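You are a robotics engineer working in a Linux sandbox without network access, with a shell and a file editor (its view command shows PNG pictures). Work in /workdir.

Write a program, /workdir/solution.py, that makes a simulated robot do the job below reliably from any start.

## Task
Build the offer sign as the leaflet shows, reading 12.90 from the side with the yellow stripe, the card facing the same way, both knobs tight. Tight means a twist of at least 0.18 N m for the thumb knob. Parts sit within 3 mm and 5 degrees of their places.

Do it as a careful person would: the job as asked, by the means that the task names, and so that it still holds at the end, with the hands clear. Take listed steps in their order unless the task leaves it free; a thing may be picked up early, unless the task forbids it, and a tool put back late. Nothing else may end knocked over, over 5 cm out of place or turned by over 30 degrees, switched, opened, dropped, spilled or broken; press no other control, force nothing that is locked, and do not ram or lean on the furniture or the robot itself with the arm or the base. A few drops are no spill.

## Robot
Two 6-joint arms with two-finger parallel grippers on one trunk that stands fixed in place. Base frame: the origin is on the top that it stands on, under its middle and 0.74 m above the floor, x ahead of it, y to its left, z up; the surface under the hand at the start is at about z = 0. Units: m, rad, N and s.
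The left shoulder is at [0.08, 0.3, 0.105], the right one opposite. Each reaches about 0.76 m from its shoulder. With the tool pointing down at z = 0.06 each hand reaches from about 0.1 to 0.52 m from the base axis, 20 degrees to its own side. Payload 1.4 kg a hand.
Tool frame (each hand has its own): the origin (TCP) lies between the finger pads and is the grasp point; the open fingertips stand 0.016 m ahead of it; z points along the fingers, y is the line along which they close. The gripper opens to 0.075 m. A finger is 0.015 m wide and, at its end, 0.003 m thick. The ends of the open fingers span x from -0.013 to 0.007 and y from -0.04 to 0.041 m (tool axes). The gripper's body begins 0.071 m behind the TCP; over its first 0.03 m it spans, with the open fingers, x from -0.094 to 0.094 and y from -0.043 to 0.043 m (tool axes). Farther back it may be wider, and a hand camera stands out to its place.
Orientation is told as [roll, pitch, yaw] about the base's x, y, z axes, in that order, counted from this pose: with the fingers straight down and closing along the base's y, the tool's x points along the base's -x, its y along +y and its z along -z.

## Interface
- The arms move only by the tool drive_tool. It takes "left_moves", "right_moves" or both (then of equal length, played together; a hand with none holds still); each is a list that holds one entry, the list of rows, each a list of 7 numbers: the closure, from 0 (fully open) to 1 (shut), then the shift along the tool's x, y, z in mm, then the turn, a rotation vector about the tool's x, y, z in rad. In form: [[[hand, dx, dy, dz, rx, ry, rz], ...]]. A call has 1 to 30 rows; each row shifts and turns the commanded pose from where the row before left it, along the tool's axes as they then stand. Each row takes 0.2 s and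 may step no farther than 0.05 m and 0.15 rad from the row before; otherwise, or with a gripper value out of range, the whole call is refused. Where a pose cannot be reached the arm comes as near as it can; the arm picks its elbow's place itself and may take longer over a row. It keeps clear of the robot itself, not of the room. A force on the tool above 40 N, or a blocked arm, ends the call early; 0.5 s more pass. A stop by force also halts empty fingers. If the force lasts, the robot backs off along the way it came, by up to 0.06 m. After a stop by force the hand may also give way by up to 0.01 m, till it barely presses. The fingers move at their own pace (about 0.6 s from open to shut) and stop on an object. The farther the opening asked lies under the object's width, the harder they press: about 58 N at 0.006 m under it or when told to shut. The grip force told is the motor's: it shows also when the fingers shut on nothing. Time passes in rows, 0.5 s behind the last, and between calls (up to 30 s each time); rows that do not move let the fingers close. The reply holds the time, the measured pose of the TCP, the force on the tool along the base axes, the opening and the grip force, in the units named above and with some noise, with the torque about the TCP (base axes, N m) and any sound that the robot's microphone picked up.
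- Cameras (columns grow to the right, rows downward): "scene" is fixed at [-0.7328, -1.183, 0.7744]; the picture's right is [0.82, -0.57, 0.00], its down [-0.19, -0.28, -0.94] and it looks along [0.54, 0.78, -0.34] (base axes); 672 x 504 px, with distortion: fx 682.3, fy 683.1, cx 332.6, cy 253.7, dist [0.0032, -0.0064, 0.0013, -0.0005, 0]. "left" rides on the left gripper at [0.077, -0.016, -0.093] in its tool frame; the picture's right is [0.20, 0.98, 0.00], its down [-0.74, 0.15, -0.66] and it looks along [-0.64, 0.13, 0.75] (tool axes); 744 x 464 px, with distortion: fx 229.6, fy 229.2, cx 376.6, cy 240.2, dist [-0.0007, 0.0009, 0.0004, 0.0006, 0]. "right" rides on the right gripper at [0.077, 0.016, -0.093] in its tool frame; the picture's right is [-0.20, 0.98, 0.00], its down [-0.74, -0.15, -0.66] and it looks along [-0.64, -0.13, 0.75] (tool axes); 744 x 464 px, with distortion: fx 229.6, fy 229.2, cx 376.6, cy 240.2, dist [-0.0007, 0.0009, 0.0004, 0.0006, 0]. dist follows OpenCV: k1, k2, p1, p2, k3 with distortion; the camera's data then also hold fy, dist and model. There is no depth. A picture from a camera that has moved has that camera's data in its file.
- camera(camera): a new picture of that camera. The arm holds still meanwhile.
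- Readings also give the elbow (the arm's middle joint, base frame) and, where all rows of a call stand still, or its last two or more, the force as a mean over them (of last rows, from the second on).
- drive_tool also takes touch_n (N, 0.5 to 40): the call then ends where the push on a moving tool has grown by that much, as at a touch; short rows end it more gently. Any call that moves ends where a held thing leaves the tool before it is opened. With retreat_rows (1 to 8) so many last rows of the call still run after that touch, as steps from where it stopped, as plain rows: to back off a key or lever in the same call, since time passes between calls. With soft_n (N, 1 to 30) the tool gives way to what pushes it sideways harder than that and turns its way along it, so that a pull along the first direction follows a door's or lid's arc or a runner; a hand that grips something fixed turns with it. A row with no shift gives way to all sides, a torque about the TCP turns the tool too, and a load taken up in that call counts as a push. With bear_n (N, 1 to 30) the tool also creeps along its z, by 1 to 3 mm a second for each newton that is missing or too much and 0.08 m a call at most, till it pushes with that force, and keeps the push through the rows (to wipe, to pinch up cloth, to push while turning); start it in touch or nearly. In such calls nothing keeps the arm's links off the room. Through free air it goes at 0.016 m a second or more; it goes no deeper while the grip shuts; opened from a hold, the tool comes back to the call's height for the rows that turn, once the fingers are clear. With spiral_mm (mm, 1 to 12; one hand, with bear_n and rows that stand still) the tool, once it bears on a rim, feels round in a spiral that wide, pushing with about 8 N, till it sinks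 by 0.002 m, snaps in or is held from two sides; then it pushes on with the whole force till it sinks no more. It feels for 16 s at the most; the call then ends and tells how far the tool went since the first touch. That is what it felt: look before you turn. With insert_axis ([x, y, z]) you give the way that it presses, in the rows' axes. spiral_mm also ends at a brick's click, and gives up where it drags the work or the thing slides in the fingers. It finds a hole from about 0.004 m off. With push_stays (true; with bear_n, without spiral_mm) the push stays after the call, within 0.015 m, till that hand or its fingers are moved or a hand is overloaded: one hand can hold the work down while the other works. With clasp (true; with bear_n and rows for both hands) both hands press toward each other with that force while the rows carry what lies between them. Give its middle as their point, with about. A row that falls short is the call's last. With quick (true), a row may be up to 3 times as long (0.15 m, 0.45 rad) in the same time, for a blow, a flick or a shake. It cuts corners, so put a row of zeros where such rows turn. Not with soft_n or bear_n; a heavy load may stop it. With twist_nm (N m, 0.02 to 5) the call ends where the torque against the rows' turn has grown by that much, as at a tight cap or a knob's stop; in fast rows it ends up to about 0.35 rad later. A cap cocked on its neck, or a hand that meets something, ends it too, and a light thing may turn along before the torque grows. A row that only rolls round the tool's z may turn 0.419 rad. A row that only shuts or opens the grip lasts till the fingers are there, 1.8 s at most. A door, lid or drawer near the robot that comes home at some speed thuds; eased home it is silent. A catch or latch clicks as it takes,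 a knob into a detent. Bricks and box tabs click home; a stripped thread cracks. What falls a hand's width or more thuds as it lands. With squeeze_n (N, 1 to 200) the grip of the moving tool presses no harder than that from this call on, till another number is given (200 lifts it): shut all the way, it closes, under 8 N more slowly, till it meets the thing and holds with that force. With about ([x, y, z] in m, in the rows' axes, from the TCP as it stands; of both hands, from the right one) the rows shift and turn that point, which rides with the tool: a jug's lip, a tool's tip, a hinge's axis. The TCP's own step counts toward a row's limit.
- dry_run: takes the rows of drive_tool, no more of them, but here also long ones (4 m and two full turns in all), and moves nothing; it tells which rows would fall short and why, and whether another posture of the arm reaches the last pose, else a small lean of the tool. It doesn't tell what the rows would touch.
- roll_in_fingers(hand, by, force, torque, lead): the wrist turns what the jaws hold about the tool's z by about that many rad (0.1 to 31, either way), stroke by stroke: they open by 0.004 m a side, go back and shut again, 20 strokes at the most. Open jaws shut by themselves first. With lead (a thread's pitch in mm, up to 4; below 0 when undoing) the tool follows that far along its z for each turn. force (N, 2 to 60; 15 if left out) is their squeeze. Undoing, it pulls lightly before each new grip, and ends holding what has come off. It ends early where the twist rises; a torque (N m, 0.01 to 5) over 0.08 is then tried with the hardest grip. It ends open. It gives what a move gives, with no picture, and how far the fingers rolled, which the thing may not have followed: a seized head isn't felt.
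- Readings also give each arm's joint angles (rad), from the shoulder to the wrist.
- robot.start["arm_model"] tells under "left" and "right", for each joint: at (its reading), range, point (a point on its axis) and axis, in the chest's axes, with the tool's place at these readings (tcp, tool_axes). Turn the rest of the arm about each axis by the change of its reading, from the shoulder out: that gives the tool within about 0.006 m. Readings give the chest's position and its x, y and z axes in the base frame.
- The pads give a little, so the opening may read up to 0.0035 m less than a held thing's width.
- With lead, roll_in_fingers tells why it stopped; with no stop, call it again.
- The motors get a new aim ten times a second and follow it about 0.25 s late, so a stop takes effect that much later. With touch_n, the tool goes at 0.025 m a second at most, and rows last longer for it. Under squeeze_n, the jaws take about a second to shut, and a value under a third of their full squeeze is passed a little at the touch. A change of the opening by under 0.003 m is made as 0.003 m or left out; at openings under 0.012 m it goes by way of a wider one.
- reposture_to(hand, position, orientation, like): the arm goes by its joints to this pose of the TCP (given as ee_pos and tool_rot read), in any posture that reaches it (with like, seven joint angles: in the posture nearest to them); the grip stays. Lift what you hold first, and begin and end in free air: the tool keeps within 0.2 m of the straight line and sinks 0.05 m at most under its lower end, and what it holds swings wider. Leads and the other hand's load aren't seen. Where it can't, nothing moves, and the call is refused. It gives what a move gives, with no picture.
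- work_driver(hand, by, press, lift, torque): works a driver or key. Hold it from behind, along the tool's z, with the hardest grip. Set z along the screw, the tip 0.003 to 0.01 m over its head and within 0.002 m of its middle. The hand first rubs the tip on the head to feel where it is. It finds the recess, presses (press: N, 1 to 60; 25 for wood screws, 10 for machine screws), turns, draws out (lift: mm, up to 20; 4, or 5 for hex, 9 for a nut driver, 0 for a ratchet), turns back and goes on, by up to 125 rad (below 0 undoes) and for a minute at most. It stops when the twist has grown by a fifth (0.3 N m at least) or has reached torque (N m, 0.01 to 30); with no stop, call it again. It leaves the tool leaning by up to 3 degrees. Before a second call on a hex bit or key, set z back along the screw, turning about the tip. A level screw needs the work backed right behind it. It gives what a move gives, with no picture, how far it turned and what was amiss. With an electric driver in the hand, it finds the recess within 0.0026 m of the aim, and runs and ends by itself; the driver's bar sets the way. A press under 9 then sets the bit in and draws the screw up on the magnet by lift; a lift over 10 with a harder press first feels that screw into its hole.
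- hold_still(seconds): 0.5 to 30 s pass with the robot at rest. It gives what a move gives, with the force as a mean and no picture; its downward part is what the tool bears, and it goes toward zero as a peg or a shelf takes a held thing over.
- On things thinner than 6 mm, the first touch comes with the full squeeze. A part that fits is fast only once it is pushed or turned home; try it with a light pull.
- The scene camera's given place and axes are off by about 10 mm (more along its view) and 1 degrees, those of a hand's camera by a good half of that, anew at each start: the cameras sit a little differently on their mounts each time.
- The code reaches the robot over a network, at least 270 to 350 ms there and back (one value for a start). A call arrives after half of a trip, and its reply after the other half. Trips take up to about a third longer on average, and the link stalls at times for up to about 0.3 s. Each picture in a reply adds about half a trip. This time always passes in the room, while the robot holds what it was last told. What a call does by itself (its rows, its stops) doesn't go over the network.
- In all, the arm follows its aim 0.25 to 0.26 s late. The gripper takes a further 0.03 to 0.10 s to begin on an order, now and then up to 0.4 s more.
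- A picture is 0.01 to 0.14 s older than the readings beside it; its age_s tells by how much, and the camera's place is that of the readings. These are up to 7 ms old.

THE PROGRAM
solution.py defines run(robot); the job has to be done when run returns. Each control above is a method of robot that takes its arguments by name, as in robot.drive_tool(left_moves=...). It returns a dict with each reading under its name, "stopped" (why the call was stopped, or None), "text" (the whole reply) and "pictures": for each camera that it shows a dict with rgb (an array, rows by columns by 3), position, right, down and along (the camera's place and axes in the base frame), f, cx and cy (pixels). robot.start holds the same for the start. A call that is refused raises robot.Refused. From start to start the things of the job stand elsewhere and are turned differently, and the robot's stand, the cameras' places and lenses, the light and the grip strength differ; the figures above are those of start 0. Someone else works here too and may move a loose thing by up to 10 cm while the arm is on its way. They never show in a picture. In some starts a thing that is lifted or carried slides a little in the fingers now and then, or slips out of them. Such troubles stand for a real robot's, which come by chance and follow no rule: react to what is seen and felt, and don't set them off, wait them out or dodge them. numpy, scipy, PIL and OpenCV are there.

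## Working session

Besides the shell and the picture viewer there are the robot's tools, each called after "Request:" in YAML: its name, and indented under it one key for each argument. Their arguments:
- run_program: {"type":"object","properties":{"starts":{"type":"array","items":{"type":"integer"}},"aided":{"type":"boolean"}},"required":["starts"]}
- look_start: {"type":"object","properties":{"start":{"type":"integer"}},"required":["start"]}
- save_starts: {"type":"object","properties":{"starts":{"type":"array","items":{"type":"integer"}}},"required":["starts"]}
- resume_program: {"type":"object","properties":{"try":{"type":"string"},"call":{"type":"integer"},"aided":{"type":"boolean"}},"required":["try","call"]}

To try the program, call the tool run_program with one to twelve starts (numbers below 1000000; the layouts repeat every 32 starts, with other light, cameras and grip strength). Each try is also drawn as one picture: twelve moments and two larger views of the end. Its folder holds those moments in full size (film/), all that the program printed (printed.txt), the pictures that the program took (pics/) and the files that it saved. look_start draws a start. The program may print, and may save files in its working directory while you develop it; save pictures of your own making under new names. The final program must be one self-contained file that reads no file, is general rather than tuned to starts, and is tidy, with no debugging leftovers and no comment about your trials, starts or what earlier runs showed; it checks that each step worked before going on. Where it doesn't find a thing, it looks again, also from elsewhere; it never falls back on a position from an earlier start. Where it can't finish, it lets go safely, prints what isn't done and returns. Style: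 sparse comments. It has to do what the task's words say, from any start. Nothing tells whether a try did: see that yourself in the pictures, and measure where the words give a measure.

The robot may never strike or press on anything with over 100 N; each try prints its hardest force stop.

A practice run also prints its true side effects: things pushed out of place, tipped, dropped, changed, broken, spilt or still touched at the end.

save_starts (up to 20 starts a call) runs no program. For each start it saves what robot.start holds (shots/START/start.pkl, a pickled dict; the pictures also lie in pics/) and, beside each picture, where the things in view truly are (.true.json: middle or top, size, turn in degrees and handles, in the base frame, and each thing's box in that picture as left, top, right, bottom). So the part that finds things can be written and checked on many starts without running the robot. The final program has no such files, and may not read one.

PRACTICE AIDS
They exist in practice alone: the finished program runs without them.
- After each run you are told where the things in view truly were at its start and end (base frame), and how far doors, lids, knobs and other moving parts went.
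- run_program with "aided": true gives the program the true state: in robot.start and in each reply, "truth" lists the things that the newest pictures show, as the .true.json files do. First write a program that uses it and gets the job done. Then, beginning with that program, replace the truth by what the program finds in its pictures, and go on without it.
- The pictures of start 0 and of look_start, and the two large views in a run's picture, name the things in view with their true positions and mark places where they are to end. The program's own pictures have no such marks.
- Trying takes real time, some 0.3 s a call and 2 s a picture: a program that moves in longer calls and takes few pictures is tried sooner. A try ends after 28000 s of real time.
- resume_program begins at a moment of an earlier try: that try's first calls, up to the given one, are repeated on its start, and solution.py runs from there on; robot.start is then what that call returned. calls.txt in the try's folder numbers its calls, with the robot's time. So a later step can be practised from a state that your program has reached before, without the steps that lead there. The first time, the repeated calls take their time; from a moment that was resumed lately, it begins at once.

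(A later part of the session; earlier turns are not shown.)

```bash
cd /workdir && sed -n '/===== the price/,$p' runs/025_start14/log.txt | cut -c1-150 | grep -v " check " | sed -n '45,140p'
```

```text
 409 both [0.7368 0.8966] tile 9 bel [28.4, 0.3, 131.1] tilt [8.3, 2.2] yaw -0.1 err [0.4, 0.3, 1.1] 0.9 t1
 410 down 0.010 -0.0032 tile 9 bel [28.8, 0.7, 79.7] tilt [-2.4, 6.4] yaw -0.2 err [-0.2, 1.7, 0.7] 0.8 t2
 414 down 0.010 0.0026 tile 9 bel [22.8, 0.6, 85.5] tilt [12.1, -5.6] yaw -0.0 err [0.8, 2.6, 0.5] -0.0 t0
 415 down 0.000 0.001 tile 9 bel [23.0, 0.7, 73.9] tilt [9.3, -8.2] yaw -0.1 err [1.0, 1.7, 0.9] -0.1 t1
 419 both [0.9091 0.8125] tile 9 bel [22.8, -0.0, 72.8] tilt [-3.4, 1.7] yaw -0.4 err [0.8, 1.0, -0.2] -0.4 t0
 419 plan [ 2.8551 -1.      0.      0.    ] tile 1 bel [357.7, 176.3, 24.9] tilt [-1.9, -2.5] yaw 96.1 err [1.7, 0.3, -0.1] 0.1 t0
 429 at 0.8696 tile 1 bel [357.5, 176.3, 25.0] tilt [-1.8, -2.8] yaw 96.2 err [1.5, 0.3, -0.0] 0.2 t0
 433 gap 0.0134
 435 lifted 0.9143 tile 1 bel [357.6, 176.4, 52.1] tilt [-3.1, -16.9] yaw 96.3 err [1.6, 1.4, -0.9] 0.3 t0
 439 over 0.7714 tile 1 bel [-195.8, -37.3, 80.9] tilt [11.1, -2.5] yaw 139.8 err [-1.8, 1.7, 1.9] -0.2 t2
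 444 plan [1.1779 1.     1.     0.    ] tile 1 bel [-197.4, -37.9, 25.0] tilt [-0.1, 0.1] yaw 140.2 err [-1.4, 0.1, -0.0] 0.2 t0
 456 at 0.8852 tile 1 bel [-197.1, -38.1, 25.0] tilt [1.0, -0.1] yaw 140.3 err [-1.1, -0.1, 0.0] 0.3 t0
 458 gap 0.0132
 460 lifted 1.0 tile 1 bel [-197.7, -37.8, 51.3] tilt [-6.7, 15.1] yaw 140.5 err [-1.7, 1.2, -0.7] -0.5 t1
 463 watch 2.3569
 467 both [0.7895 0.    ] tile 1 bel [-71.0, 0.1, 133.6] tilt [-15.0, -2.6] yaw -0.8 err [0.0, 0.1, 0.6] -0.8 t1
 470 both [0.9474 1.    ] tile 1 bel [-75.2, 1.0, 135.3] tilt [94.4, -4.4] yaw -0.5 err [-7.2, 1.0, 5.3] -0.5 t0
 478 both [0.9143 0.7692] tile 1 bel [-68.8, 1.2, 130.3] tilt [-80.0, -22.2] yaw -0.9 err [-8.8, 1.2, 6.3] -0.9 t5
 486 both [0.9355 0.    ] tile 1 bel [-60.3, 2.1, 123.4] tilt [-30.3, -7.6] yaw -0.7 err [-1.3, 2.1, 0.4] -1.7 t1
 490 both [0.9211 1.    ] tile 1 bel [-75.7, 1.1, 135.6] tilt [144.3, 12.7] yaw -0.2 err [-9.7, 3.1, 7.6] -2.2 t2
 497 down 0.010 -0.0013 tile 1 bel [-75.7, -2.4, 81.7] tilt [35.4, 12.5] yaw 0.1 err [-16.7, 2.6, -1.3] -2.9 t31
 500 down 0.010 0.0001 tile 1 bel [-60.7, 0.5, 83.2] tilt [-0.9, -2.9] yaw -0.3 err [-17.7, 2.5, -1.8] -2.3 t33
 501 down 0.000 0.002 tile 1 bel [-61.1, 2.0, 75.1] tilt [-7.3, -6.5] yaw -0.1 err [-17.1, 2.0, -1.9] -2.1 t33
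 505 both [0.7917 0.7391] tile 1 bel [-67.6, -6.1, 77.7] tilt [-71.1, -11.8] yaw -0.4 err [-6.6, -5.1, 10.7] -0.4 t82
 505 plan [ 2.1879 -1.      1.      0.    ] tile 1 bel [-67.6, -6.1, 77.7] tilt [-71.1, -11.8] yaw -0.4 err [-6.6, -5.1, 10.7] -0.4 t82
 516 at 0.0625 tile 1 bel [-67.6, -6.1, 77.7] tilt [-71.1, -11.8] yaw -0.4 err [-6.6, -5.1, 10.7] -0.4 t82
 520 gap 0.0
 522 trouble: the tile 1 is not where it was None tile 1 bel [-67.6, -6.1, 77.7] tilt [-71.1, -11.8] yaw -0.4
 536 guess 0.4615
 536 hit tile 1 [0.093 0.042 0.007] 0.8204
 536 found None tile 1 bel [7.7, -164.3, 7.0] tilt [-938.1, 346.4] yaw 69.7 err [0.7, -0.3, 0.0] -0.3 t90
 536 plan [4.6973 1.     0.     0.    ] tile 1 bel [7.7, -164.3, 7.0] tilt [938.1, -346.4] yaw 69.7 err [0.7, -0.3, 0.0] -0.3 t90
 544 at 1.0 tile 1 bel [7.7, -164.8, 7.0] tilt [938.1, -346.4] yaw 69.7 err [0.7, -0.8, -0.0] -0.3 t90
 545 gap 0.0304
 547 lifted 1.0 tile 1 bel [8.9, -165.0, 35.7] tilt [936.0, -351.9] yaw 69.4 err [1.9, -1.0, 0.7] -0.6 t90
 551 over 1.0 tile 1 bel [-404.7, -35.6, 56.1] tilt [-942.2, 335.1] yaw -109.6 err [-3.7, 1.4, 2.1] -0.6 t86
 556 plan [3.5652 1.     0.     0.    ] tile 1 bel [-408.6, -34.0, 7.2] tilt [-946.9, 321.5] yaw -108.8 err [-1.6, 1.0, 0.2] 0.2 t90
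 564 at 0.9425 tile 1 bel [-407.4, -34.5, 7.2] tilt [-946.5, 322.8] yaw -108.8 err [-0.4, 0.5, 0.2] 0.2 t90
 565 gap 0.0302
 567 lifted 1.0 tile 1 bel [-407.8, -34.9, 33.7] tilt [-948.3, 317.2] yaw -108.5 err [-0.8, 0.1, -0.3] 0.5 t89
 570 over 1.0 tile 1 bel [-405.4, -2.5, 55.4] tilt [-219.7, 975.6] yaw -167.3 err [-0.4, 0.5, -0.6] 0.7 t90
 575 plan [3.645 1.    0.    0.   ] tile 1 bel [-404.4, -2.7, 7.0] tilt [-206.5, 978.4] yaw -168.1 err [-0.4, 0.3, 0.0] -0.1 t90
 582 at 0.8354 tile 1 bel [-404.3, -2.6, 7.1] tilt [-209.1, 977.9] yaw -167.9 err [-0.3, 0.4, 0.1] 0.1 t90
 586 gap 0.0302
 588 lifted 0.9623 tile 1 bel [-403.4, -3.1, 33.4] tilt [-207.0, 978.3] yaw -168.1 err [-0.4, -0.1, -0.6] -0.1 t90
 591 over 0.9434 tile 1 bel [-371.2, -70.3, 58.2] tilt [697.9, 716.2] yaw 135.7 err [-0.2, 0.7, -0.8] -0.3 t90
 596 plan [3.645 1.    0.    0.   ] tile 1 bel [-370.7, -74.6, 7.0] tilt [690.1, 723.7] yaw 136.4 err [-0.7, -0.6, 0.0] -0.6 t90
 605 at 0.8202 tile 1 bel [-370.8, -74.6, 7.1] tilt [689.1, 724.7] yaw 136.4 err [-0.8, -0.6, 0.1] -0.6 t90
 606 gap 0.0302
 608 lifted 0.9138 tile 1 bel [-372.1, -74.5, 35.1] tilt [687.4, 726.1] yaw 136.6 err [-1.1, -0.5, -0.9] -0.4 t90
 611 over 0.931 tile 1 bel [-302.4, 32.9, 56.9] tilt [271.8, -962.2] yaw 15.8 err [-0.4, 1.9, -1.1] -0.2 t90
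 616 plan [3.5652 1.     0.     0.    ] tile 1 bel [-300.8, 32.2, 7.0] tilt [-274.8, 961.5] yaw -164.1 err [-0.8, 0.2, 0.0] -0.1 t90
 623 at 0.8 tile 1 bel [-300.8, 32.4, 7.1] tilt [-274.9, 961.5] yaw -164.0 err [-0.8, 0.4, 0.1] -0.0 t90
 624 gap 0.0302
 626 lifted 0.9444 tile 1 bel [-300.1, 34.0, 33.2] tilt [-273.4, 961.6] yaw -164.1 err [-0.1, 1.0, -0.8] -0.1 t90
 628 over 0.7736 tile 1 bel [-196.3, 32.1, 54.9] tilt [593.5, 804.8] yaw 143.6 err [0.7, 1.1, -1.1] -0.4 t91
 633 plan [3.8108 1.     0.     0.    ] tile 1 bel [-195.9, 32.0, 7.0] tilt [581.5, 813.5] yaw 144.4 err [0.1, -0.0, 0.0] 0.4 t90
 640 at 0.7831 tile 1 bel [-195.8, 32.1, 6.9] tilt [580.3, 814.4] yaw 144.5 err [0.2, 0.1, -0.1] 0.5 t90
 641 gap 0.0302
 643 lifted 0.8519 tile 1 bel [-195.1, 33.8, 34.1] tilt [586.2, 810.0] yaw 144.1 err [0.9, 1.8, -0.9] 0.1 t90
 646 over 0.9434 tile 1 bel [-474.1, -108.6, 53.2] tilt [-530.4, 847.7] yaw -148.0 err [-2.1, 1.4, -0.8] 0.0 t92
 651 plan [4.1759 1.     0.     0.    ] tile 1 bel [-475.8, -108.0, 7.0] tilt [-529.7, 848.2] yaw -148.0 err [-1.8, 1.0, 0.0] -0.0 t90
 658 at 0.7882 tile 1 bel [-475.6, -108.1, 7.1] tilt [-530.1, 847.9] yaw -148.0 err [-1.6, 0.9, 0.1] 0.0 t90
 659 gap 0.0302
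 661 lifted 0.963 tile 1 bel [-475.4, -107.9, 35.0] tilt [-534.4, 844.9] yaw -147.7 err [-1.4, 1.1, -1.0] 0.3 t90
 663 over 0.9623 tile 1 bel [-544.9, -139.7, 55.8] tilt [-896.6, 442.8] yaw -116.3 err [-2.9, 1.3, -0.2] -0.3 t91
 668 plan [4.3243 1.     0.     0.    ] tile 1 bel [-543.8, -141.6, 7.0] tilt [-899.3, 437.4] yaw -115.9 err [-1.8, 1.4, 0.0] 0.1 t90
 675 at 0.7831 tile 1 bel [-543.9, -142.0, 7.1] tilt [-899.4, 437.1] yaw -115.9 err [-1.9, 1.0, 0.1] 0.1 t90
 676 gap 0.0302
 678 lifted 0.9074 tile 1 bel [-544.4, -143.8, 34.6] tilt [-904.5, 425.8] yaw -115.2 err [-2.4, -0.8, -0.4] 0.8 t90
 681 over 0.8302 tile 1 bel [-617.4, -75.3, 57.0] tilt [-869.3, 494.3] yaw -119.6 err [-2.4, 0.7, -1.0] 0.4 t91
 686 plan [3.0866 1.     0.     0.    ] tile 1 bel [-616.1, -73.0, 7.0] tilt [861.0, -508.7] yaw 59.4 err [-2.1, -0.0, 0.0] -0.6 t90
 694 at 0.9756 tile 1 bel [-614.7, -73.2, 7.1] tilt [861.7, -507.4] yaw 59.5 err [-0.7, -0.2, 0.1] -0.5 t90
 695 gap 0.0302
 697 lifted 0.7931 tile 1 bel [-615.1, -72.3, 37.5] tilt [859.6, -511.0] yaw 59.3 err [-1.1, 0.7, 0.5] -0.7 t89
 701 over 1.0 tile 1 bel [-474.7, -182.1, 72.6] tilt [-12.2, 186.6] yaw -177.6 err [-1.7, -4.1, 2.6] 0.4 t179
 709 plan [5.1688 1.     0.     0.    ] tile 1 bel [-474.6, -167.3, 25.1] tilt [-0.1, -0.7] yaw 11.2
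 717 at 0.6071 tile 1 bel [-474.5, -167.4, 25.1] tilt [-0.1, -0.5] yaw 11.5
 720 gap 0.0134
 722 lifted 0.9556 tile 1 bel [-474.9, -169.0, 54.4] tilt [-6.3, 6.3] yaw 11.8 err [-1.9, -1.0, 0.4] -0.2 t179
 725 over 0.907 tile 1 bel [-369.1, -108.4, 61.7] tilt [562.8, 826.6] yaw -18.8 err [-0.1, 0.6, 0.7] -33.8 t90
 730 plan [2.9475 1.     0.     0.    ] tile 1 bel [-368.6, -105.9, 15.6] tilt [551.0, 834.5] yaw -126.2 err [0.4, 0.1, -0.4] -3.2 t90
 739 at 0.9649 tile 1 bel [-369.0, -106.2, 15.7] tilt [547.5, 836.8] yaw 23.6 err [-0.0, -0.2, -0.3] -33.4 t90
 740 gap 0.0132
 742 lifted 0.7097 tile 1 bel [-368.6, -105.5, 44.1] tilt [551.7, 834.0] yaw -177.8 err [0.4, 0.5, 0.1] -32.8 t90
 746 over 1.0 tile 1 bel [-512.0, -175.0, 73.8] tilt [12.3, 0.2] yaw 69.7 err [-2.0, 0.0, 0.8] -0.3 t1
Traceback (most recent call last):
  File "solution.py", line 2665, in drive_steps
    step();dump(job,'s%d.pkl'%k,None if k==0 else 3)
    ~~~~^^
  File "solution.py", line 2512, in fit_tiles
    self.install(tiles[mark], tile_seats(self.rails[0], mark))
    ~~~~~~~~~~~~^^^^^^^^^^^^^^^^^^^^^^^^^^^^^^^^^^^^^^^^^^^^^^
  File "solution.py", line 2475, in install
    raise Failure(f"the {thing.name} could not be fitted")
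<run_path>.Failure: the tile 1 could not be fitted
```

```bash
cd /workdir && for s in 4 6 7 1 10 14 15 17; do echo "## $s"; sed '/===== the knobs/,$d' runs/025_start$s/log.txt | grep -E "trouble" | cut -c1-150 | awk '!s[$1]++' | head -14; done
```

```text
## 4
 270 trouble: the post does not go in None post bel [100.2, 0.9, 102.6] tilt [-5.5, -7.1] yaw 0.5 err [0.2, 1.9, 3.6] -0.5 t0
 455 trouble: the tile 2 does not go in None tile 2 bel [-35.4, 4.2, 80.2] tilt [21.2, -23.9] yaw 0.0 err [0.6, -1.8, 1.2] 0.0 t2
 499 trouble: the tile 2 does not go in None tile 2 bel [-32.9, 0.8, 77.9] tilt [27.3, -4.1] yaw -0.2 err [2.1, 0.8, 1.9] -0.2 t1
## 6
 197 trouble: the post is not where it was None post bel [-17.8, 160.0, 90.8] tilt [2.0, 1.4] yaw -22.0 err [-1.5, -0.5, -0.2] -1.0 t0
 669 trouble: the card rail does not go in None card rail bel [-2.5, -1.9, 192.8] tilt [10.2, 8.1] yaw 0.3 err [2.4, 1.6, -1.2] -1.7 t1
 770 trouble: the card does not go in None card bel [2.2, -2.5, 139.5] tilt [4.9, 3.5] yaw 0.8 err [1.5, -1.8, -0.5] -0.2 t1
 816 trouble: the card does not go in None card bel [-2.5, 0.1, 143.4] tilt [22.5, 5.4] yaw 0.5 err [1.1, 0.8, 0.4] -0.5 t1
 852 trouble: the top rail is not where it was None top rail bel [-337.7, 178.3, 5.4] tilt [-0.1, 2.1] yaw 0.4
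## 7
## 1
## 10
## 14
 522 trouble: the tile 1 is not where it was None tile 1 bel [-67.6, -6.1, 77.7] tilt [-71.1, -11.8] yaw -0.4
## 15
 283 trouble: out of the right arm's reach None tile . bel [228.0, -185.8, 51.1] tilt [-22.1, 9.2] yaw 80.3 err [0.0, -0.8, 0.1] 0.3 t1
 410 trouble: out of the right arm's reach None tile 9 bel [31.9, -0.9, 132.0] tilt [38.3, 2.9] yaw 1.1 err [4.9, -1.9, 7.0] 3.1 t2
 584 trouble: the tile 1 is not where it was None tile 1 bel [-57.4, -3.0, 69.2] tilt [-21.1, -60.1] yaw -0.5 err [-30.4, -2.0, -3.8] -0.5 t0
 720 trouble: out of the right arm's reach None tile 1 bel [-70.5, 1.1, 141.6] tilt [134.1, -31.2] yaw 0.1 err [4.5, -1.9, 3.6] 0.1 t3
 922 trouble: the card does not go in None card bel [1.2, 0.7, 142.7] tilt [-9.5, 9.9] yaw 0.4 err [-0.8, -0.3, 6.7] 0.4 t0
 950 trouble: the card does not go in None card bel [1.4, -0.2, 141.2] tilt [-4.0, -2.1] yaw 0.1 err [0.4, -1.2, 5.2] 0.1 t0
 997 trouble: the card does not go in None card bel [2.5, 1.9, 150.3] tilt [-12.6, 2.9] yaw 0.7 err [-0.5, -0.1, 5.3] -0.3 t1
1021 trouble: the card does not go in None card bel [1.3, 0.8, 141.6] tilt [-4.9, -6.4] yaw 0.4 err [-0.7, -0.2, 5.6] 0.4 t1
1096 trouble: the card does not go in None card bel [1.2, 0.3, 155.4] tilt [-22.5, 13.5] yaw 0.7 err [-9.8, -0.7, 13.4] 1.7 t3
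## 17
```

```bash
cd /workdir && cat > tools/errs.py <<'E'
import re,sys,glob,numpy as np
lim=float(sys.argv[2]) if len(sys.argv)>2 else 3
for f in sorted(glob.glob(f'runs/{sys.argv[1]}_start*/log.txt')):
    print('##',f);last=-99;n=0
    for l in open(f):
        m=re.match(r'\s*(\d+) (\w+).* err \[(.*?)\] (\S+) t',l)
        if not m or 'knob' in l and len(sys.argv)<4: continue
        e=np.array(eval(m[3]));c=int(m[1])
        if np.linalg.norm(e)>lim and m[2] in('both','lifted','over','at'):
            n=n+1 if c-last<30 else 0;last=c
            if n<4: print(re.sub(r' tilt \[.*?\] yaw \S+','',l.rstrip())[:130])
E
python tools/errs.py 025 3.3
```

```text
## runs/025_start1/log.txt
## runs/025_start10/log.txt
 454 lifted 0.7727 tile 0 bel [345.2, 3.3, 51.8] err [3.2, 1.3, -0.2] 0.4 t0
## runs/025_start14/log.txt
 470 both [0.9474 1.    ] tile 1 bel [-75.2, 1.0, 135.3] err [-7.2, 1.0, 5.3] -0.5 t0
 478 both [0.9143 0.7692] tile 1 bel [-68.8, 1.2, 130.3] err [-8.8, 1.2, 6.3] -0.9 t5
 490 both [0.9211 1.    ] tile 1 bel [-75.7, 1.1, 135.6] err [-9.7, 3.1, 7.6] -2.2 t2
 505 both [0.7917 0.7391] tile 1 bel [-67.6, -6.1, 77.7] err [-6.6, -5.1, 10.7] -0.4 t82
 551 over 1.0 tile 1 bel [-404.7, -35.6, 56.1] err [-3.7, 1.4, 2.1] -0.6 t86
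 701 over 1.0 tile 1 bel [-474.7, -182.1, 72.6] err [-1.7, -4.1, 2.6] 0.4 t179
## runs/025_start15/log.txt
 243 both [0.6881 0.8554] tile rail bel [-4.3, -0.1, 197.6] err [-4.3, -0.1, -0.4] 0.1 t1
 249 both [0.7434 0.8272] tile rail bel [0.7, 0.4, 197.9] err [-3.3, 0.4, -0.1] -0.0 t0
 410 both [0.8364 0.7931] tile 9 bel [31.9, -0.9, 132.0] err [4.9, -1.9, 7.0] 3.1 t2
 412 both [0.8431 0.8571] tile 9 bel [31.8, -1.0, 132.0] err [4.8, -2.0, 7.0] 2.6 t2
 418 over 0.7241 tile 9 bel [117.4, -101.5, 67.1] err [5.4, -0.5, 8.1] 2.4 t4
 565 both [1.  0.5] tile 1 bel [-58.9, -6.3, 73.8] err [2.1, -6.3, 0.8] 1.1 t0
 578 at 0.0667 tile 1 bel [-57.4, -3.0, 69.2] err [2.6, -11.0, -1.8] -0.5 t40
 672 both [1.     0.1515] tile 1 bel [-62.4, -9.4, 74.5] err [0.6, -9.4, 1.5] 0.4 t0
 681 at 0.3409 tile 1 bel [-62.4, -9.4, 74.5] err [0.6, -7.4, 1.5] -0.6 t4
 704 both [0.6667 0.8235] tile 1 bel [-62.3, -0.2, 131.7] err [4.7, -2.2, 1.7] -0.0 t0
 712 both [0.7297 0.7273] tile 1 bel [-67.2, -2.9, 117.3] err [6.8, -1.9, -8.7] -0.1 t2
 855 both [0.8228 0.7183] card rail bel [8.1, 0.1, 201.7] err [6.1, -0.9, 2.7] 1.0 t0
 907 both [0.7909 0.68  ] card bel [-0.1, 1.4, 156.3] err [-1.1, 0.4, 5.3] -0.1 t1
 910 both [0.8796 0.6562] card bel [0.7, -0.9, 151.9] err [-0.3, 0.1, 5.9] 0.1 t1
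 918 both [0.9074 0.9412] card bel [-0.5, -0.0, 150.4] err [-0.5, -1.0, 6.4] -0.8 t0
 925 both [0.8241 0.8788] card bel [1.3, 1.6, 152.3] err [-0.7, -0.4, 6.3] -0.7 t0
1078 both [0.8348 0.8519] card bel [-8.7, -1.7, 168.1] err [-8.7, -0.7, 17.1] 1.5 t2
1086 both [0.5106 0.    ] card bel [0.3, -0.8, 155.3] err [-9.7, -0.8, 14.3] 0.5 t3
1098 both [0.5745 0.    ] card bel [-5.4, -0.1, 153.7] err [-16.4, -1.1, 11.7] 2.5 t3
## runs/025_start17/log.txt
 320 over 1.0 tile 2 bel [376.9, 7.3, 75.1] err [2.9, 1.3, -0.9] 0.0 t1
## runs/025_start4/log.txt
 263 both [0.6842 0.7656] post bel [100.0, 0.8, 132.7] err [-0.0, 0.8, 3.7] -1.6 t1
 324 both [0.8382 0.8571] tile rail bel [-4.7, -1.5, 223.5] err [-6.7, -0.5, -0.5] -0.4 t0
 327 both [0.9231 0.8072] tile rail bel [2.5, 1.3, 198.8] err [-3.5, 0.3, 0.8] 0.4 t0
 373 lifted 1.0 tile . bel [330.4, -149.4, 52.3] err [2.4, -2.4, -0.7] 0.2 t0
 502 both [0.9118 0.8125] tile 2 bel [-32.0, 0.3, 131.1] err [2.0, 0.3, 3.1] -0.0 t1
 507 over 0.8542 tile 2 bel [-6.6, -92.6, 73.1] err [1.4, 0.4, 3.1] 0.6 t2
## runs/025_start6/log.txt
 191 at 0.3542 post bel [-17.8, 160.0, 90.8] err [11.2, 26.4, -1.2] 0.0 t18
 375 lifted 1.0 tile 2 bel [305.5, 112.4, 47.4] err [2.9, 2.1, -0.6] -1.0 t1
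 379 over 1.0 tile 2 bel [-84.3, -120.3, 74.0] err [-0.8, -1.5, 3.0] -0.1 t3
 436 lifted 0.8621 tile 9 bel [244.2, 245.0, 51.9] err [0.3, 3.9, -0.1] 0.5 t0
 643 both [0.6875 0.88  ] card rail bel [-1.0, -0.2, 204.3] err [3.2, -0.2, 2.3] 0.7 t1
 657 both [0.8462 0.9259] card rail bel [-2.3, -0.2, 202.9] err [1.3, 3.4, -0.1] -1.5 t1
 662 both [0.7846 0.8077] card rail bel [-0.7, 2.2, 200.6] err [1.4, 4.3, -0.4] -1.7 t1
 672 both [0.7812 0.9167] card rail bel [-8.2, -2.3, 210.3] err [-1.8, 2.7, 2.3] -0.9 t2
## runs/025_start7/log.txt
 292 both [0.8485 0.939 ] tile rail bel [0.4, 0.8, 197.2] err [-3.6, -0.2, 0.2] -0.1 t0
 300 both [0.9091 0.9268] tile rail bel [-0.8, -0.7, 197.7] err [-3.8, 0.3, 0.7] 0.1 t0
 308 both [0.7576 0.8795] tile rail bel [-0.6, -0.2, 200.4] err [-3.6, -0.2, 0.4] 0.3 t1
 344 over 1.0 tile . bel [344.0, -92.4, 75.5] err [3.0, 1.6, -0.5] -0.1 t1
 503 lifted 1.0 tile 1 bel [322.7, 167.3, 47.3] err [2.7, 2.3, -0.7] -0.7 t1
 704 both [0.8788 0.9032] top rail bel [-1.4, -0.1, 196.7] err [-3.4, -0.1, 0.7] 0.4 t1
 712 both [0.9697 0.9091] top rail bel [-0.6, 0.7, 197.1] err [-3.6, 0.7, 0.1] 0.0 t1
 719 both [0.9697 0.9091] top rail bel [-0.7, -0.1, 196.4] err [-4.7, -0.1, 0.4] 0.2 t1
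```

```bash
cd /workdir && sed -n '/===== the card call/,$p' runs/025_start15/log.txt | cut -c1-150 | grep -v " check " | head -44;  sed -n '/===== the card call/,/the top rail/p' runs/025_start6/log.txt | cut -c1-150 | grep -v " check " | head -44
```

```text
===== the card call 885 cpu 127 clock 1853.8
 885 plan [0.1832 1.     1.     0.    ] card bel [-14.7, 185.1, 43.0] tilt [-2.1, 0.8] yaw -1.9 err [-0.7, 0.1, 0.0] 0.1 t0
 895 at 0.8837 card bel [-14.8, 185.1, 43.0] tilt [-2.0, 1.0] yaw -1.9 err [-0.8, 0.1, 0.0] 0.1 t0
 899 gap 0.0034
 901 lifted 0.7288 card bel [-15.1, 186.6, 66.6] tilt [2.4, 3.5] yaw -2.0 err [-1.1, 0.6, -0.4] 0.0 t1
 903 watch 2.0363
 907 both [0.7909 0.68  ] card bel [-0.1, 1.4, 156.3] tilt [-8.7, -5.5] yaw -0.1 err [-1.1, 0.4, 5.3] -0.1 t1
 910 both [0.8796 0.6562] card bel [0.7, -0.9, 151.9] tilt [5.0, 17.2] yaw 0.1 err [-0.3, 0.1, 5.9] 0.1 t1
 918 both [0.9074 0.9412] card bel [-0.5, -0.0, 150.4] tilt [0.2, 0.7] yaw 0.2 err [-0.5, -1.0, 6.4] -0.8 t0
 919 down 0.000 0.006 card bel [0.1, -0.1, 142.6] tilt [-3.6, -12.7] yaw 0.4 err [0.1, -0.1, 6.6] 0.4 t1
 920  wiggled 0.0055 card bel [0.3, -1.1, 142.1] tilt [-3.2, 0.6] yaw 0.3 err [-0.7, -0.1, 6.1] 0.3 t0
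 921  wiggled 0.0057 card bel [2.1, 0.2, 142.4] tilt [-5.8, -9.5] yaw 0.3 err [0.1, 0.2, 6.4] 0.3 t1
 922  wiggled 0.0061 card bel [1.2, 0.7, 142.7] tilt [-9.5, 9.9] yaw 0.4 err [-0.8, -0.3, 6.7] 0.4 t0
 922 trouble: the card does not go in None card bel [1.2, 0.7, 142.7] tilt [-9.5, 9.9] yaw 0.4 err [-0.8, -0.3, 6.7] 0.4 t0
 925 both [0.8241 0.8788] card bel [1.3, 1.6, 152.3] tilt [-0.0, -11.3] yaw 0.3 err [-0.7, -0.4, 6.3] -0.7 t0
 928 watch 2.0191
 932 both [0.5926 0.    ] card bel [2.3, 1.0, 150.2] tilt [-4.8, 0.9] yaw -0.1 err [-0.7, 0.0, 6.2] -0.1 t1
 935 both [0.6111 0.9091] card bel [-0.1, 0.4, 151.8] tilt [9.4, -0.1] yaw 0.4 err [-1.1, 0.4, 5.8] -0.6 t1
 943 both [0.8598 0.    ] card bel [-0.1, 0.8, 149.4] tilt [3.2, 3.8] yaw 0.1 err [-1.1, -0.2, 6.4] 0.1 t1
 946 both [0.6542 0.    ] card bel [0.4, 0.2, 150.4] tilt [4.2, 5.2] yaw 0.2 err [-0.6, 0.2, 5.4] -0.8 t1
 947 down 0.000 0.0043 card bel [0.6, 0.1, 141.0] tilt [2.3, -11.4] yaw 0.1 err [-0.4, 0.1, 5.0] 0.1 t0
 948  wiggled 0.0038 card bel [0.8, 0.4, 140.5] tilt [-0.1, -2.6] yaw 0.3 err [-0.2, -0.6, 4.5] 0.3 t0
 949  wiggled 0.0045 card bel [0.7, 1.0, 141.2] tilt [-2.9, 1.8] yaw 0.5 err [-0.3, 0.0, 5.2] 0.5 t1
 950  wiggled 0.0045 card bel [1.4, -0.2, 141.2] tilt [-4.0, -2.1] yaw 0.1 err [0.4, -1.2, 5.2] 0.1 t0
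 950 trouble: the card does not go in None card bel [1.4, -0.2, 141.2] tilt [-4.0, -2.1] yaw 0.1 err [0.4, -1.2, 5.2] 0.1 t0
 953 both [0.7222 0.9375] card bel [0.4, 0.4, 152.0] tilt [0.3, -0.3] yaw -0.1 err [-0.6, -0.6, 6.0] -1.1 t0
 956 watch 2.032
 960 both [0.5794 0.9394] card bel [-0.4, 0.8, 151.4] tilt [3.6, 1.6] yaw 0.4 err [-1.4, -0.2, 5.4] -0.6 t0
 963 both [0.783 0.   ] card bel [0.8, 1.5, 151.9] tilt [-2.2, -7.9] yaw 0.2 err [-1.2, -0.5, 5.9] -0.8 t0
 971 both [0.9245 0.9455] card bel [0.7, -0.3, 150.7] tilt [11.1, 4.9] yaw 0.5 err [-1.3, -0.3, 5.7] -0.5 t1
 979 both [0.7103 0.    ] card bel [-0.1, 0.5, 151.1] tilt [-3.6, -2.4] yaw 0.3 err [-1.1, -0.5, 6.1] -0.7 t0
 987 both [0.7315 0.    ] card bel [1.3, 1.0, 152.1] tilt [0.9, -2.5] yaw 0.3 err [-0.7, 0.0, 6.1] -0.7 t0
 994 down 0.000 0.0136 card bel [2.7, 3.9, 150.4] tilt [-16.3, -34.0] yaw 1.0 err [-0.3, -1.1, 5.4] -1.0 t1
 995  wiggled 0.014 card bel [4.7, 2.6, 150.8] tilt [-14.3, -11.8] yaw -0.3 err [0.7, -1.4, 5.8] -1.3 t0
 996  wiggled 0.0133 card bel [3.7, 2.6, 150.1] tilt [-14.8, -6.6] yaw -0.0 err [-0.3, -0.4, 5.1] -1.0 t0
 997  wiggled 0.0135 card bel [2.5, 1.9, 150.3] tilt [-12.6, 2.9] yaw 0.7 err [-0.5, -0.1, 5.3] -0.3 t1
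 997 trouble: the card does not go in None card bel [2.5, 1.9, 150.3] tilt [-12.6, 2.9] yaw 0.7 err [-0.5, -0.1, 5.3] -0.3 t1
 999 both [0.7982 0.    ] card bel [2.3, 1.5, 149.3] tilt [22.3, 2.0] yaw 0.6 err [-0.7, -0.5, 4.3] -0.4 t1
1002 watch 2.0198
1006 both [0.8302 0.    ] card bel [-0.1, 1.8, 152.1] tilt [-5.5, -1.7] yaw 0.6 err [-1.1, -1.2, 6.1] -0.4 t1
1009 both [0.7009 0.9706] card bel [0.3, 0.3, 151.5] tilt [-5.1, 5.0] yaw 0.7 err [-0.7, -0.7, 6.5] -0.3 t1
1017 both [0.6132 0.    ] card bel [0.2, 0.7, 150.6] tilt [1.8, 2.3] yaw 0.1 err [-0.8, -0.3, 6.6] -0.9 t1
1018 down 0.000 0.005 card bel [0.5, -0.0, 141.8] tilt [-1.1, -11.5] yaw 0.3 err [-0.5, -1.0, 5.8] 0.3 t0
1019  wiggled 0.0053 card bel [0.7, 1.1, 142.1] tilt [0.6, -1.2] yaw 0.7 err [-1.3, -0.9, 6.1] -0.3 t1
===== the card call 716 cpu 112 clock 1576.3
 716 plan [ 0.5517 -1.      1.      0.    ] card bel [-29.2, 212.6, 42.7] tilt [0.4, -1.8] yaw -21.1 err [-0.2, 1.2, -0.3] -0.1 t0
 726 at 0.7292 card bel [-29.2, 212.7, 42.7] tilt [0.5, -2.1] yaw -21.1 err [-0.2, 1.2, -0.3] -0.1 t0
 727 gap 0.0034
 729 lifted 0.7442 card bel [-28.7, 213.1, 66.6] tilt [-13.2, -2.6] yaw -20.8 err [-1.2, 1.7, -0.4] 0.2 t1
 730 watch 2.5048
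 734 both [0.8797 0.    ] card bel [-1.6, 1.1, 154.7] tilt [-32.7, 9.0] yaw -0.4 err [-0.2, 1.1, 1.7] -0.4 t2
 737 both [0.8016 0.    ] card bel [1.8, -0.0, 144.0] tilt [-16.7, -1.9] yaw 0.5 err [0.3, 1.4, 0.0] -0.5 t1
 744 both [0.8258 0.    ] card bel [-1.2, 0.6, 151.6] tilt [9.6, -2.4] yaw 0.2 err [-0.5, 1.3, 0.6] -0.8 t0
 752 both [0.8182 0.    ] card bel [-0.7, 0.6, 150.6] tilt [0.8, 0.4] yaw 0.3 err [-0.0, 1.3, 0.6] -0.7 t0
 760 both [0.7424 0.    ] card bel [1.2, -0.7, 148.6] tilt [-4.3, 2.1] yaw 0.6 err [0.5, 1.4, 0.6] -0.4 t0
 767 down 0.000 0.0061 card bel [-4.0, -0.2, 142.3] tilt [27.3, 10.1] yaw 0.1 err [0.9, 0.5, 0.3] 0.1 t2
 768  wiggled 0.0055 card bel [-2.9, 1.3, 141.8] tilt [18.6, 4.6] yaw 0.1 err [0.7, 2.0, -1.2] 0.1 t2
 769  wiggled 0.0064 card bel [-2.5, 2.2, 142.7] tilt [18.2, 6.8] yaw 0.1 err [1.0, 2.9, -0.3] 0.1 t2
 770  wiggled 0.0033 card bel [2.2, -2.5, 139.5] tilt [4.9, 3.5] yaw 0.8 err [1.5, -1.8, -0.5] -0.2 t1
 770 trouble: the card does not go in None card bel [2.2, -2.5, 139.5] tilt [4.9, 3.5] yaw 0.8 err [1.5, -1.8, -0.5] -0.2 t1
 773 both [0.7955 0.    ] card bel [0.3, 0.9, 151.8] tilt [18.0, -4.9] yaw 0.2 err [-0.4, 1.6, 0.8] -0.8 t1
 776 watch 2.3887
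 780 both [0.7955 0.    ] card bel [2.1, -2.0, 152.5] tilt [6.4, 11.7] yaw 0.8 err [0.7, 2.3, 1.5] -0.2 t1
 783 both [0.8271 0.    ] card bel [0.1, -0.6, 150.9] tilt [4.8, 2.1] yaw 0.6 err [0.8, 1.5, 0.9] -0.4 t0
 791 both [0.8333 0.    ] card bel [-0.4, 0.6, 147.1] tilt [1.8, 0.2] yaw 0.5 err [0.3, 1.3, 0.1] -0.5 t0
 799 both [0.8271 0.    ] card bel [0.6, 0.8, 148.1] tilt [-3.8, -1.5] yaw 0.5 err [-0.1, 1.5, 0.1] -0.5 t0
 807 both [0.8154 0.    ] card bel [-0.8, -0.6, 153.5] tilt [9.5, 4.3] yaw 0.6 err [-0.1, 1.5, 0.5] -0.4 t1
 813 down 0.000 0.0065 card bel [-1.9, -0.1, 142.8] tilt [27.3, 7.9] yaw 0.3 err [0.9, 1.3, -0.2] -0.7 t2
 814  wiggled 0.0069 card bel [-5.4, -3.3, 143.2] tilt [27.1, 7.7] yaw 0.5 err [0.9, -1.1, 0.2] 0.5 t2
 815  wiggled 0.0067 card bel [-4.4, 1.8, 143.0] tilt [17.7, 8.7] yaw 0.1 err [-0.2, 1.8, 0.0] -0.9 t1
 816  wiggled 0.0071 card bel [-2.5, 0.1, 143.4] tilt [22.5, 5.4] yaw 0.5 err [1.1, 0.8, 0.4] -0.5 t1
 816 trouble: the card does not go in None card bel [-2.5, 0.1, 143.4] tilt [22.5, 5.4] yaw 0.5 err [1.1, 0.8, 0.4] -0.5 t1
 819 both [0.7907 0.    ] card bel [-2.8, 0.9, 150.8] tilt [26.3, 4.3] yaw 0.4 err [0.7, 1.6, 0.8] -0.6 t2
 822 watch 2.3846
 826 both [0.8308 0.    ] card bel [0.8, 1.1, 150.9] tilt [0.5, 0.8] yaw 0.4 err [1.5, 1.8, 0.9] -0.6 t0
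 829 both [0.8295 0.    ] card bel [-4.5, -1.0, 152.3] tilt [15.3, 4.0] yaw 0.4 err [0.4, 1.2, 0.3] -0.6 t1
 837 both [0.8106 0.    ] card bel [0.3, 0.5, 149.1] tilt [-0.0, 1.7] yaw 0.5 err [0.3, 1.9, 0.1] -0.5 t0
 838 down 0.000 0.0061 card bel [-0.4, 0.2, 142.4] tilt [23.8, 7.3] yaw 0.4 err [1.0, 0.2, 0.4] -0.6 t2
 839  wiggled 0.0023 card bel [1.8, -2.5, 138.6] tilt [0.3, 2.1] yaw 0.7 err [1.8, -2.5, 0.6] -0.3 t0
 843 both [0.9  0.88] card bel [0.2, 0.2, 136.0] tilt [5.0, 3.1] yaw 0.2 err [0.2, 0.2, 0.0] 0.2 t0
===== the top rail call 843 cpu 120 clock 1810.9
```

```bash
cd /workdir && ls -la . src dev tools | head -120 && wc -l src/*.py
```

```text
.:
total 176
drwxr-xr-x 11 agent agent   4096 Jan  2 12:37 .
drwxr-xr-x 22 root  root    4096 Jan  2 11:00 ..
drwxr-xr-x  2 agent agent   4096 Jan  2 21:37 data
drwxr-xr-x  2 agent agent   4096 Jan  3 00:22 dev
drwxr-xr-x  2 agent agent   4096 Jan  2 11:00 pics
drwxr-xr-x 59 agent agent   4096 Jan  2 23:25 runs
drwxr-xr-x 34 agent agent   4096 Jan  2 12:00 shots
-rw-r--r--  1 agent agent 133736 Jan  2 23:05 solution.py
drwxr-xr-x  2 agent agent   4096 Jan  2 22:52 src
drwxr-xr-x  3 agent agent   4096 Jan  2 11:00 start0
drwxr-xr-x  2 agent agent   4096 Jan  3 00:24 tools
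drwxr-xr-x  2 agent agent   4096 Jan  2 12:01 view

dev:
total 228
drwxr-xr-x  2 agent agent 4096 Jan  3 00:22 .
drwxr-xr-x 11 agent agent 4096 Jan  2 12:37 ..
-rw-r--r--  1 agent agent  396 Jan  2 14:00 bases.py
-rw-r--r--  1 agent agent 2465 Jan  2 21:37 camfit.py
-rw-r--r--  1 agent agent 6707 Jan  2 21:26 common.py
-rw-r--r--  1 agent agent 1008 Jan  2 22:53 lay.py
-rwxr-xr-x  1 agent agent  142 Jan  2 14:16 lg.sh
-rw-r--r--  1 agent agent 3663 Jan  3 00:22 off.py
-rw-r--r--  1 agent agent 2075 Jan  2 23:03 plans.py
-rw-r--r--  1 agent agent 1700 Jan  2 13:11 plans2.py
-rw-r--r--  1 agent agent  873 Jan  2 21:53 r_all.py
-rw-r--r--  1 agent agent  429 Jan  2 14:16 r_card.py
-rw-r--r--  1 agent agent 1141 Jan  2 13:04 r_hand.py
-rw-r--r--  1 agent agent 2610 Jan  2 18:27 r_knob.py
-rw-r--r--  1 agent agent 2374 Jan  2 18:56 r_knob2.py
-rw-r--r--  1 agent agent  687 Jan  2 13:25 r_post.py
-rw-r--r--  1 agent agent  848 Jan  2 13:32 r_rail.py
-rw-r--r--  1 agent agent 1287 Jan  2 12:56 r_settle.py
-rw-r--r--  1 agent agent  512 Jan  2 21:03 r_survey.py
-rw-r--r--  1 agent agent  716 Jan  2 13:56 r_tiles.py
-rw-r--r--  1 agent agent  982 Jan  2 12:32 rec.py
-rw-r--r--  1 agent agent 3119 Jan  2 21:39 reg.py
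-rw-r--r--  1 agent agent 1435 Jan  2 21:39 reg2.py
-rw-r--r--  1 agent agent  627 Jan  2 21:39 reg3.py
-rw-r--r--  1 agent agent  846 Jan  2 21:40 reg4.py
-rw-r--r--  1 agent agent 1401 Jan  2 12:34 survey.py
-rw-r--r--  1 agent agent  314 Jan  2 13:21 v1.py
-rw-r--r--  1 agent agent  354 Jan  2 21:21 v10.py
-rw-r--r--  1 agent agent  472 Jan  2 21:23 v11.py
-rw-r--r--  1 agent agent  363 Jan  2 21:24 v12.py
-rw-r--r--  1 agent agent  880 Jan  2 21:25 v13.py
-rw-r--r--  1 agent agent  849 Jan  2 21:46 v14.py
-rw-r--r--  1 agent agent  249 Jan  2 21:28 v15.py
-rw-r--r--  1 agent agent  851 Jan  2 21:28 v16.py
-rw-r--r--  1 agent agent 1378 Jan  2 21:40 v17.py
-rw-r--r--  1 agent agent  384 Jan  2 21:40 v18.py
-rw-r--r--  1 agent agent 1470 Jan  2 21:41 v19.py
-rw-r--r--  1 agent agent  245 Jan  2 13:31 v2.py
-rw-r--r--  1 agent agent 1221 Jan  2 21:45 v20.py
-rw-r--r--  1 agent agent 1236 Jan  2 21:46 v21.py
-rw-r--r--  1 agent agent  579 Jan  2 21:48 v22.py
-rw-r--r--  1 agent agent  388 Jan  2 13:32 v3.py
-rw-r--r--  1 agent agent  430 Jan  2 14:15 v4.py
-rw-r--r--  1 agent agent  467 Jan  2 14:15 v5.py
-rw-r--r--  1 agent agent  574 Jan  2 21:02 v6.py
-rw-r--r--  1 agent agent  503 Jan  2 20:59 v7.py
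-rw-r--r--  1 agent agent 1002 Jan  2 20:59 v8.py
-rw-r--r--  1 agent agent  325 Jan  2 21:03 v9.py
-rw-r--r--  1 agent agent  633 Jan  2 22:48 w1.py
-rw-r--r--  1 agent agent  649 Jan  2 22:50 w2.py
-rw-r--r--  1 agent agent  497 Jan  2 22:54 w3.py
-rw-r--r--  1 agent agent 1080 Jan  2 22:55 w4.py
-rw-r--r--  1 agent agent 1294 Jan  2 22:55 w5.py
-rw-r--r--  1 agent agent 1133 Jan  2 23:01 w6.py
-rw-r--r--  1 agent agent  491 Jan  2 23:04 w7.py
-rw-r--r--  1 agent agent  581 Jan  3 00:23 x1.py

src:
total 168
drwxr-xr-x  2 agent agent  4096 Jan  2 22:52 .
drwxr-xr-x 11 agent agent  4096 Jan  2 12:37 ..
-rw-r--r--  1 agent agent  3146 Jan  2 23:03 a_geom.py
-rw-r--r--  1 agent agent  8465 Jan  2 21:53 b_arm.py
-rw-r--r--  1 agent agent  7598 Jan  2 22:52 c_shapes.py
-rw-r--r--  1 agent agent  5226 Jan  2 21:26 d_picture.py
-rw-r--r--  1 agent agent  3981 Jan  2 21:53 e_belief.py
-rw-r--r--  1 agent agent  9404 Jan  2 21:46 f_track.py
-rw-r--r--  1 agent agent 13310 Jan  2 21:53 g_sight.py
-rw-r--r--  1 agent agent 10438 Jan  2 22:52 h_plan.py
-rw-r--r--  1 agent agent  7626 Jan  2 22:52 i_drive.py
-rw-r--r--  1 agent agent 12621 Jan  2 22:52 j1_survey.py
-rw-r--r--  1 agent agent  6471 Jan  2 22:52 j2_read.py
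-rw-r--r--  1 agent agent  9849 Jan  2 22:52 k_grasp.py
-rw-r--r--  1 agent agent  9952 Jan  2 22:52 m_handle.py
-rw-r--r--  1 agent agent  1933 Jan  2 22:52 n_seats.py
-rw-r--r--  1 agent agent  4122 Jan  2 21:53 p_knobs.py
-rw-r--r--  1 agent agent  3558 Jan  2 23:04 q_rake.py
-rw-r--r--  1 agent agent  8420 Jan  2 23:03 r_job.py

tools:
total 84
drwxr-xr-x  2 agent agent  4096 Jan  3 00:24 .
drwxr-xr-x 11 agent agent  4096 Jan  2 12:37 ..
-rw-r--r--  1 agent agent  1817 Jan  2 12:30 a_geom.py
-rw-r--r--  1 agent agent   684 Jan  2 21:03 build.py
-rw-r--r--  1 agent agent   380 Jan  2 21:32 ed.py
-rw-r--r--  1 agent agent   568 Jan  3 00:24 errs.py
-rw-r--r--  1 agent agent  4525 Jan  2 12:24 fingerfit.py
-rw-r--r--  1 agent agent  4357 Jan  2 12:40 fingerfit2.py
-rw-r--r--  1 agent agent 11880 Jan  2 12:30 fit0.py
-rw-r--r--  1 agent agent  1188 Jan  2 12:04 kin0.py
-rw-r--r--  1 agent agent  5491 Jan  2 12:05 lib0.py
-rw-r--r--  1 agent agent   794 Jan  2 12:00 mont.py
-rw-r--r--  1 agent agent  1458 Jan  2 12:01 plan_view.py
-rw-r--r--  1 agent agent   271 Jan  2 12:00 truth.py
-rw-r--r--  1 agent agent   264 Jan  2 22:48 v.py
-rw-r--r--  1 agent agent   676 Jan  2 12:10 zoom.py
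   129 src/a_geom.py
   186 src/b_arm.py
   150 src/c_shapes.py
   100 src/d_picture.py
    98 src/e_belief.py
   176 src/f_track.py
   232 src/g_sight.py
   194 src/h_plan.py
   146 src/i_drive.py
   249 src/j1_survey.py
   114 src/j2_read.py
   177 src/k_grasp.py
   200 src/m_handle.py
    47 src/n_seats.py
    81 src/p_knobs.py
    55 src/q_rake.py
   171 src/r_job.py
  2505 total
```

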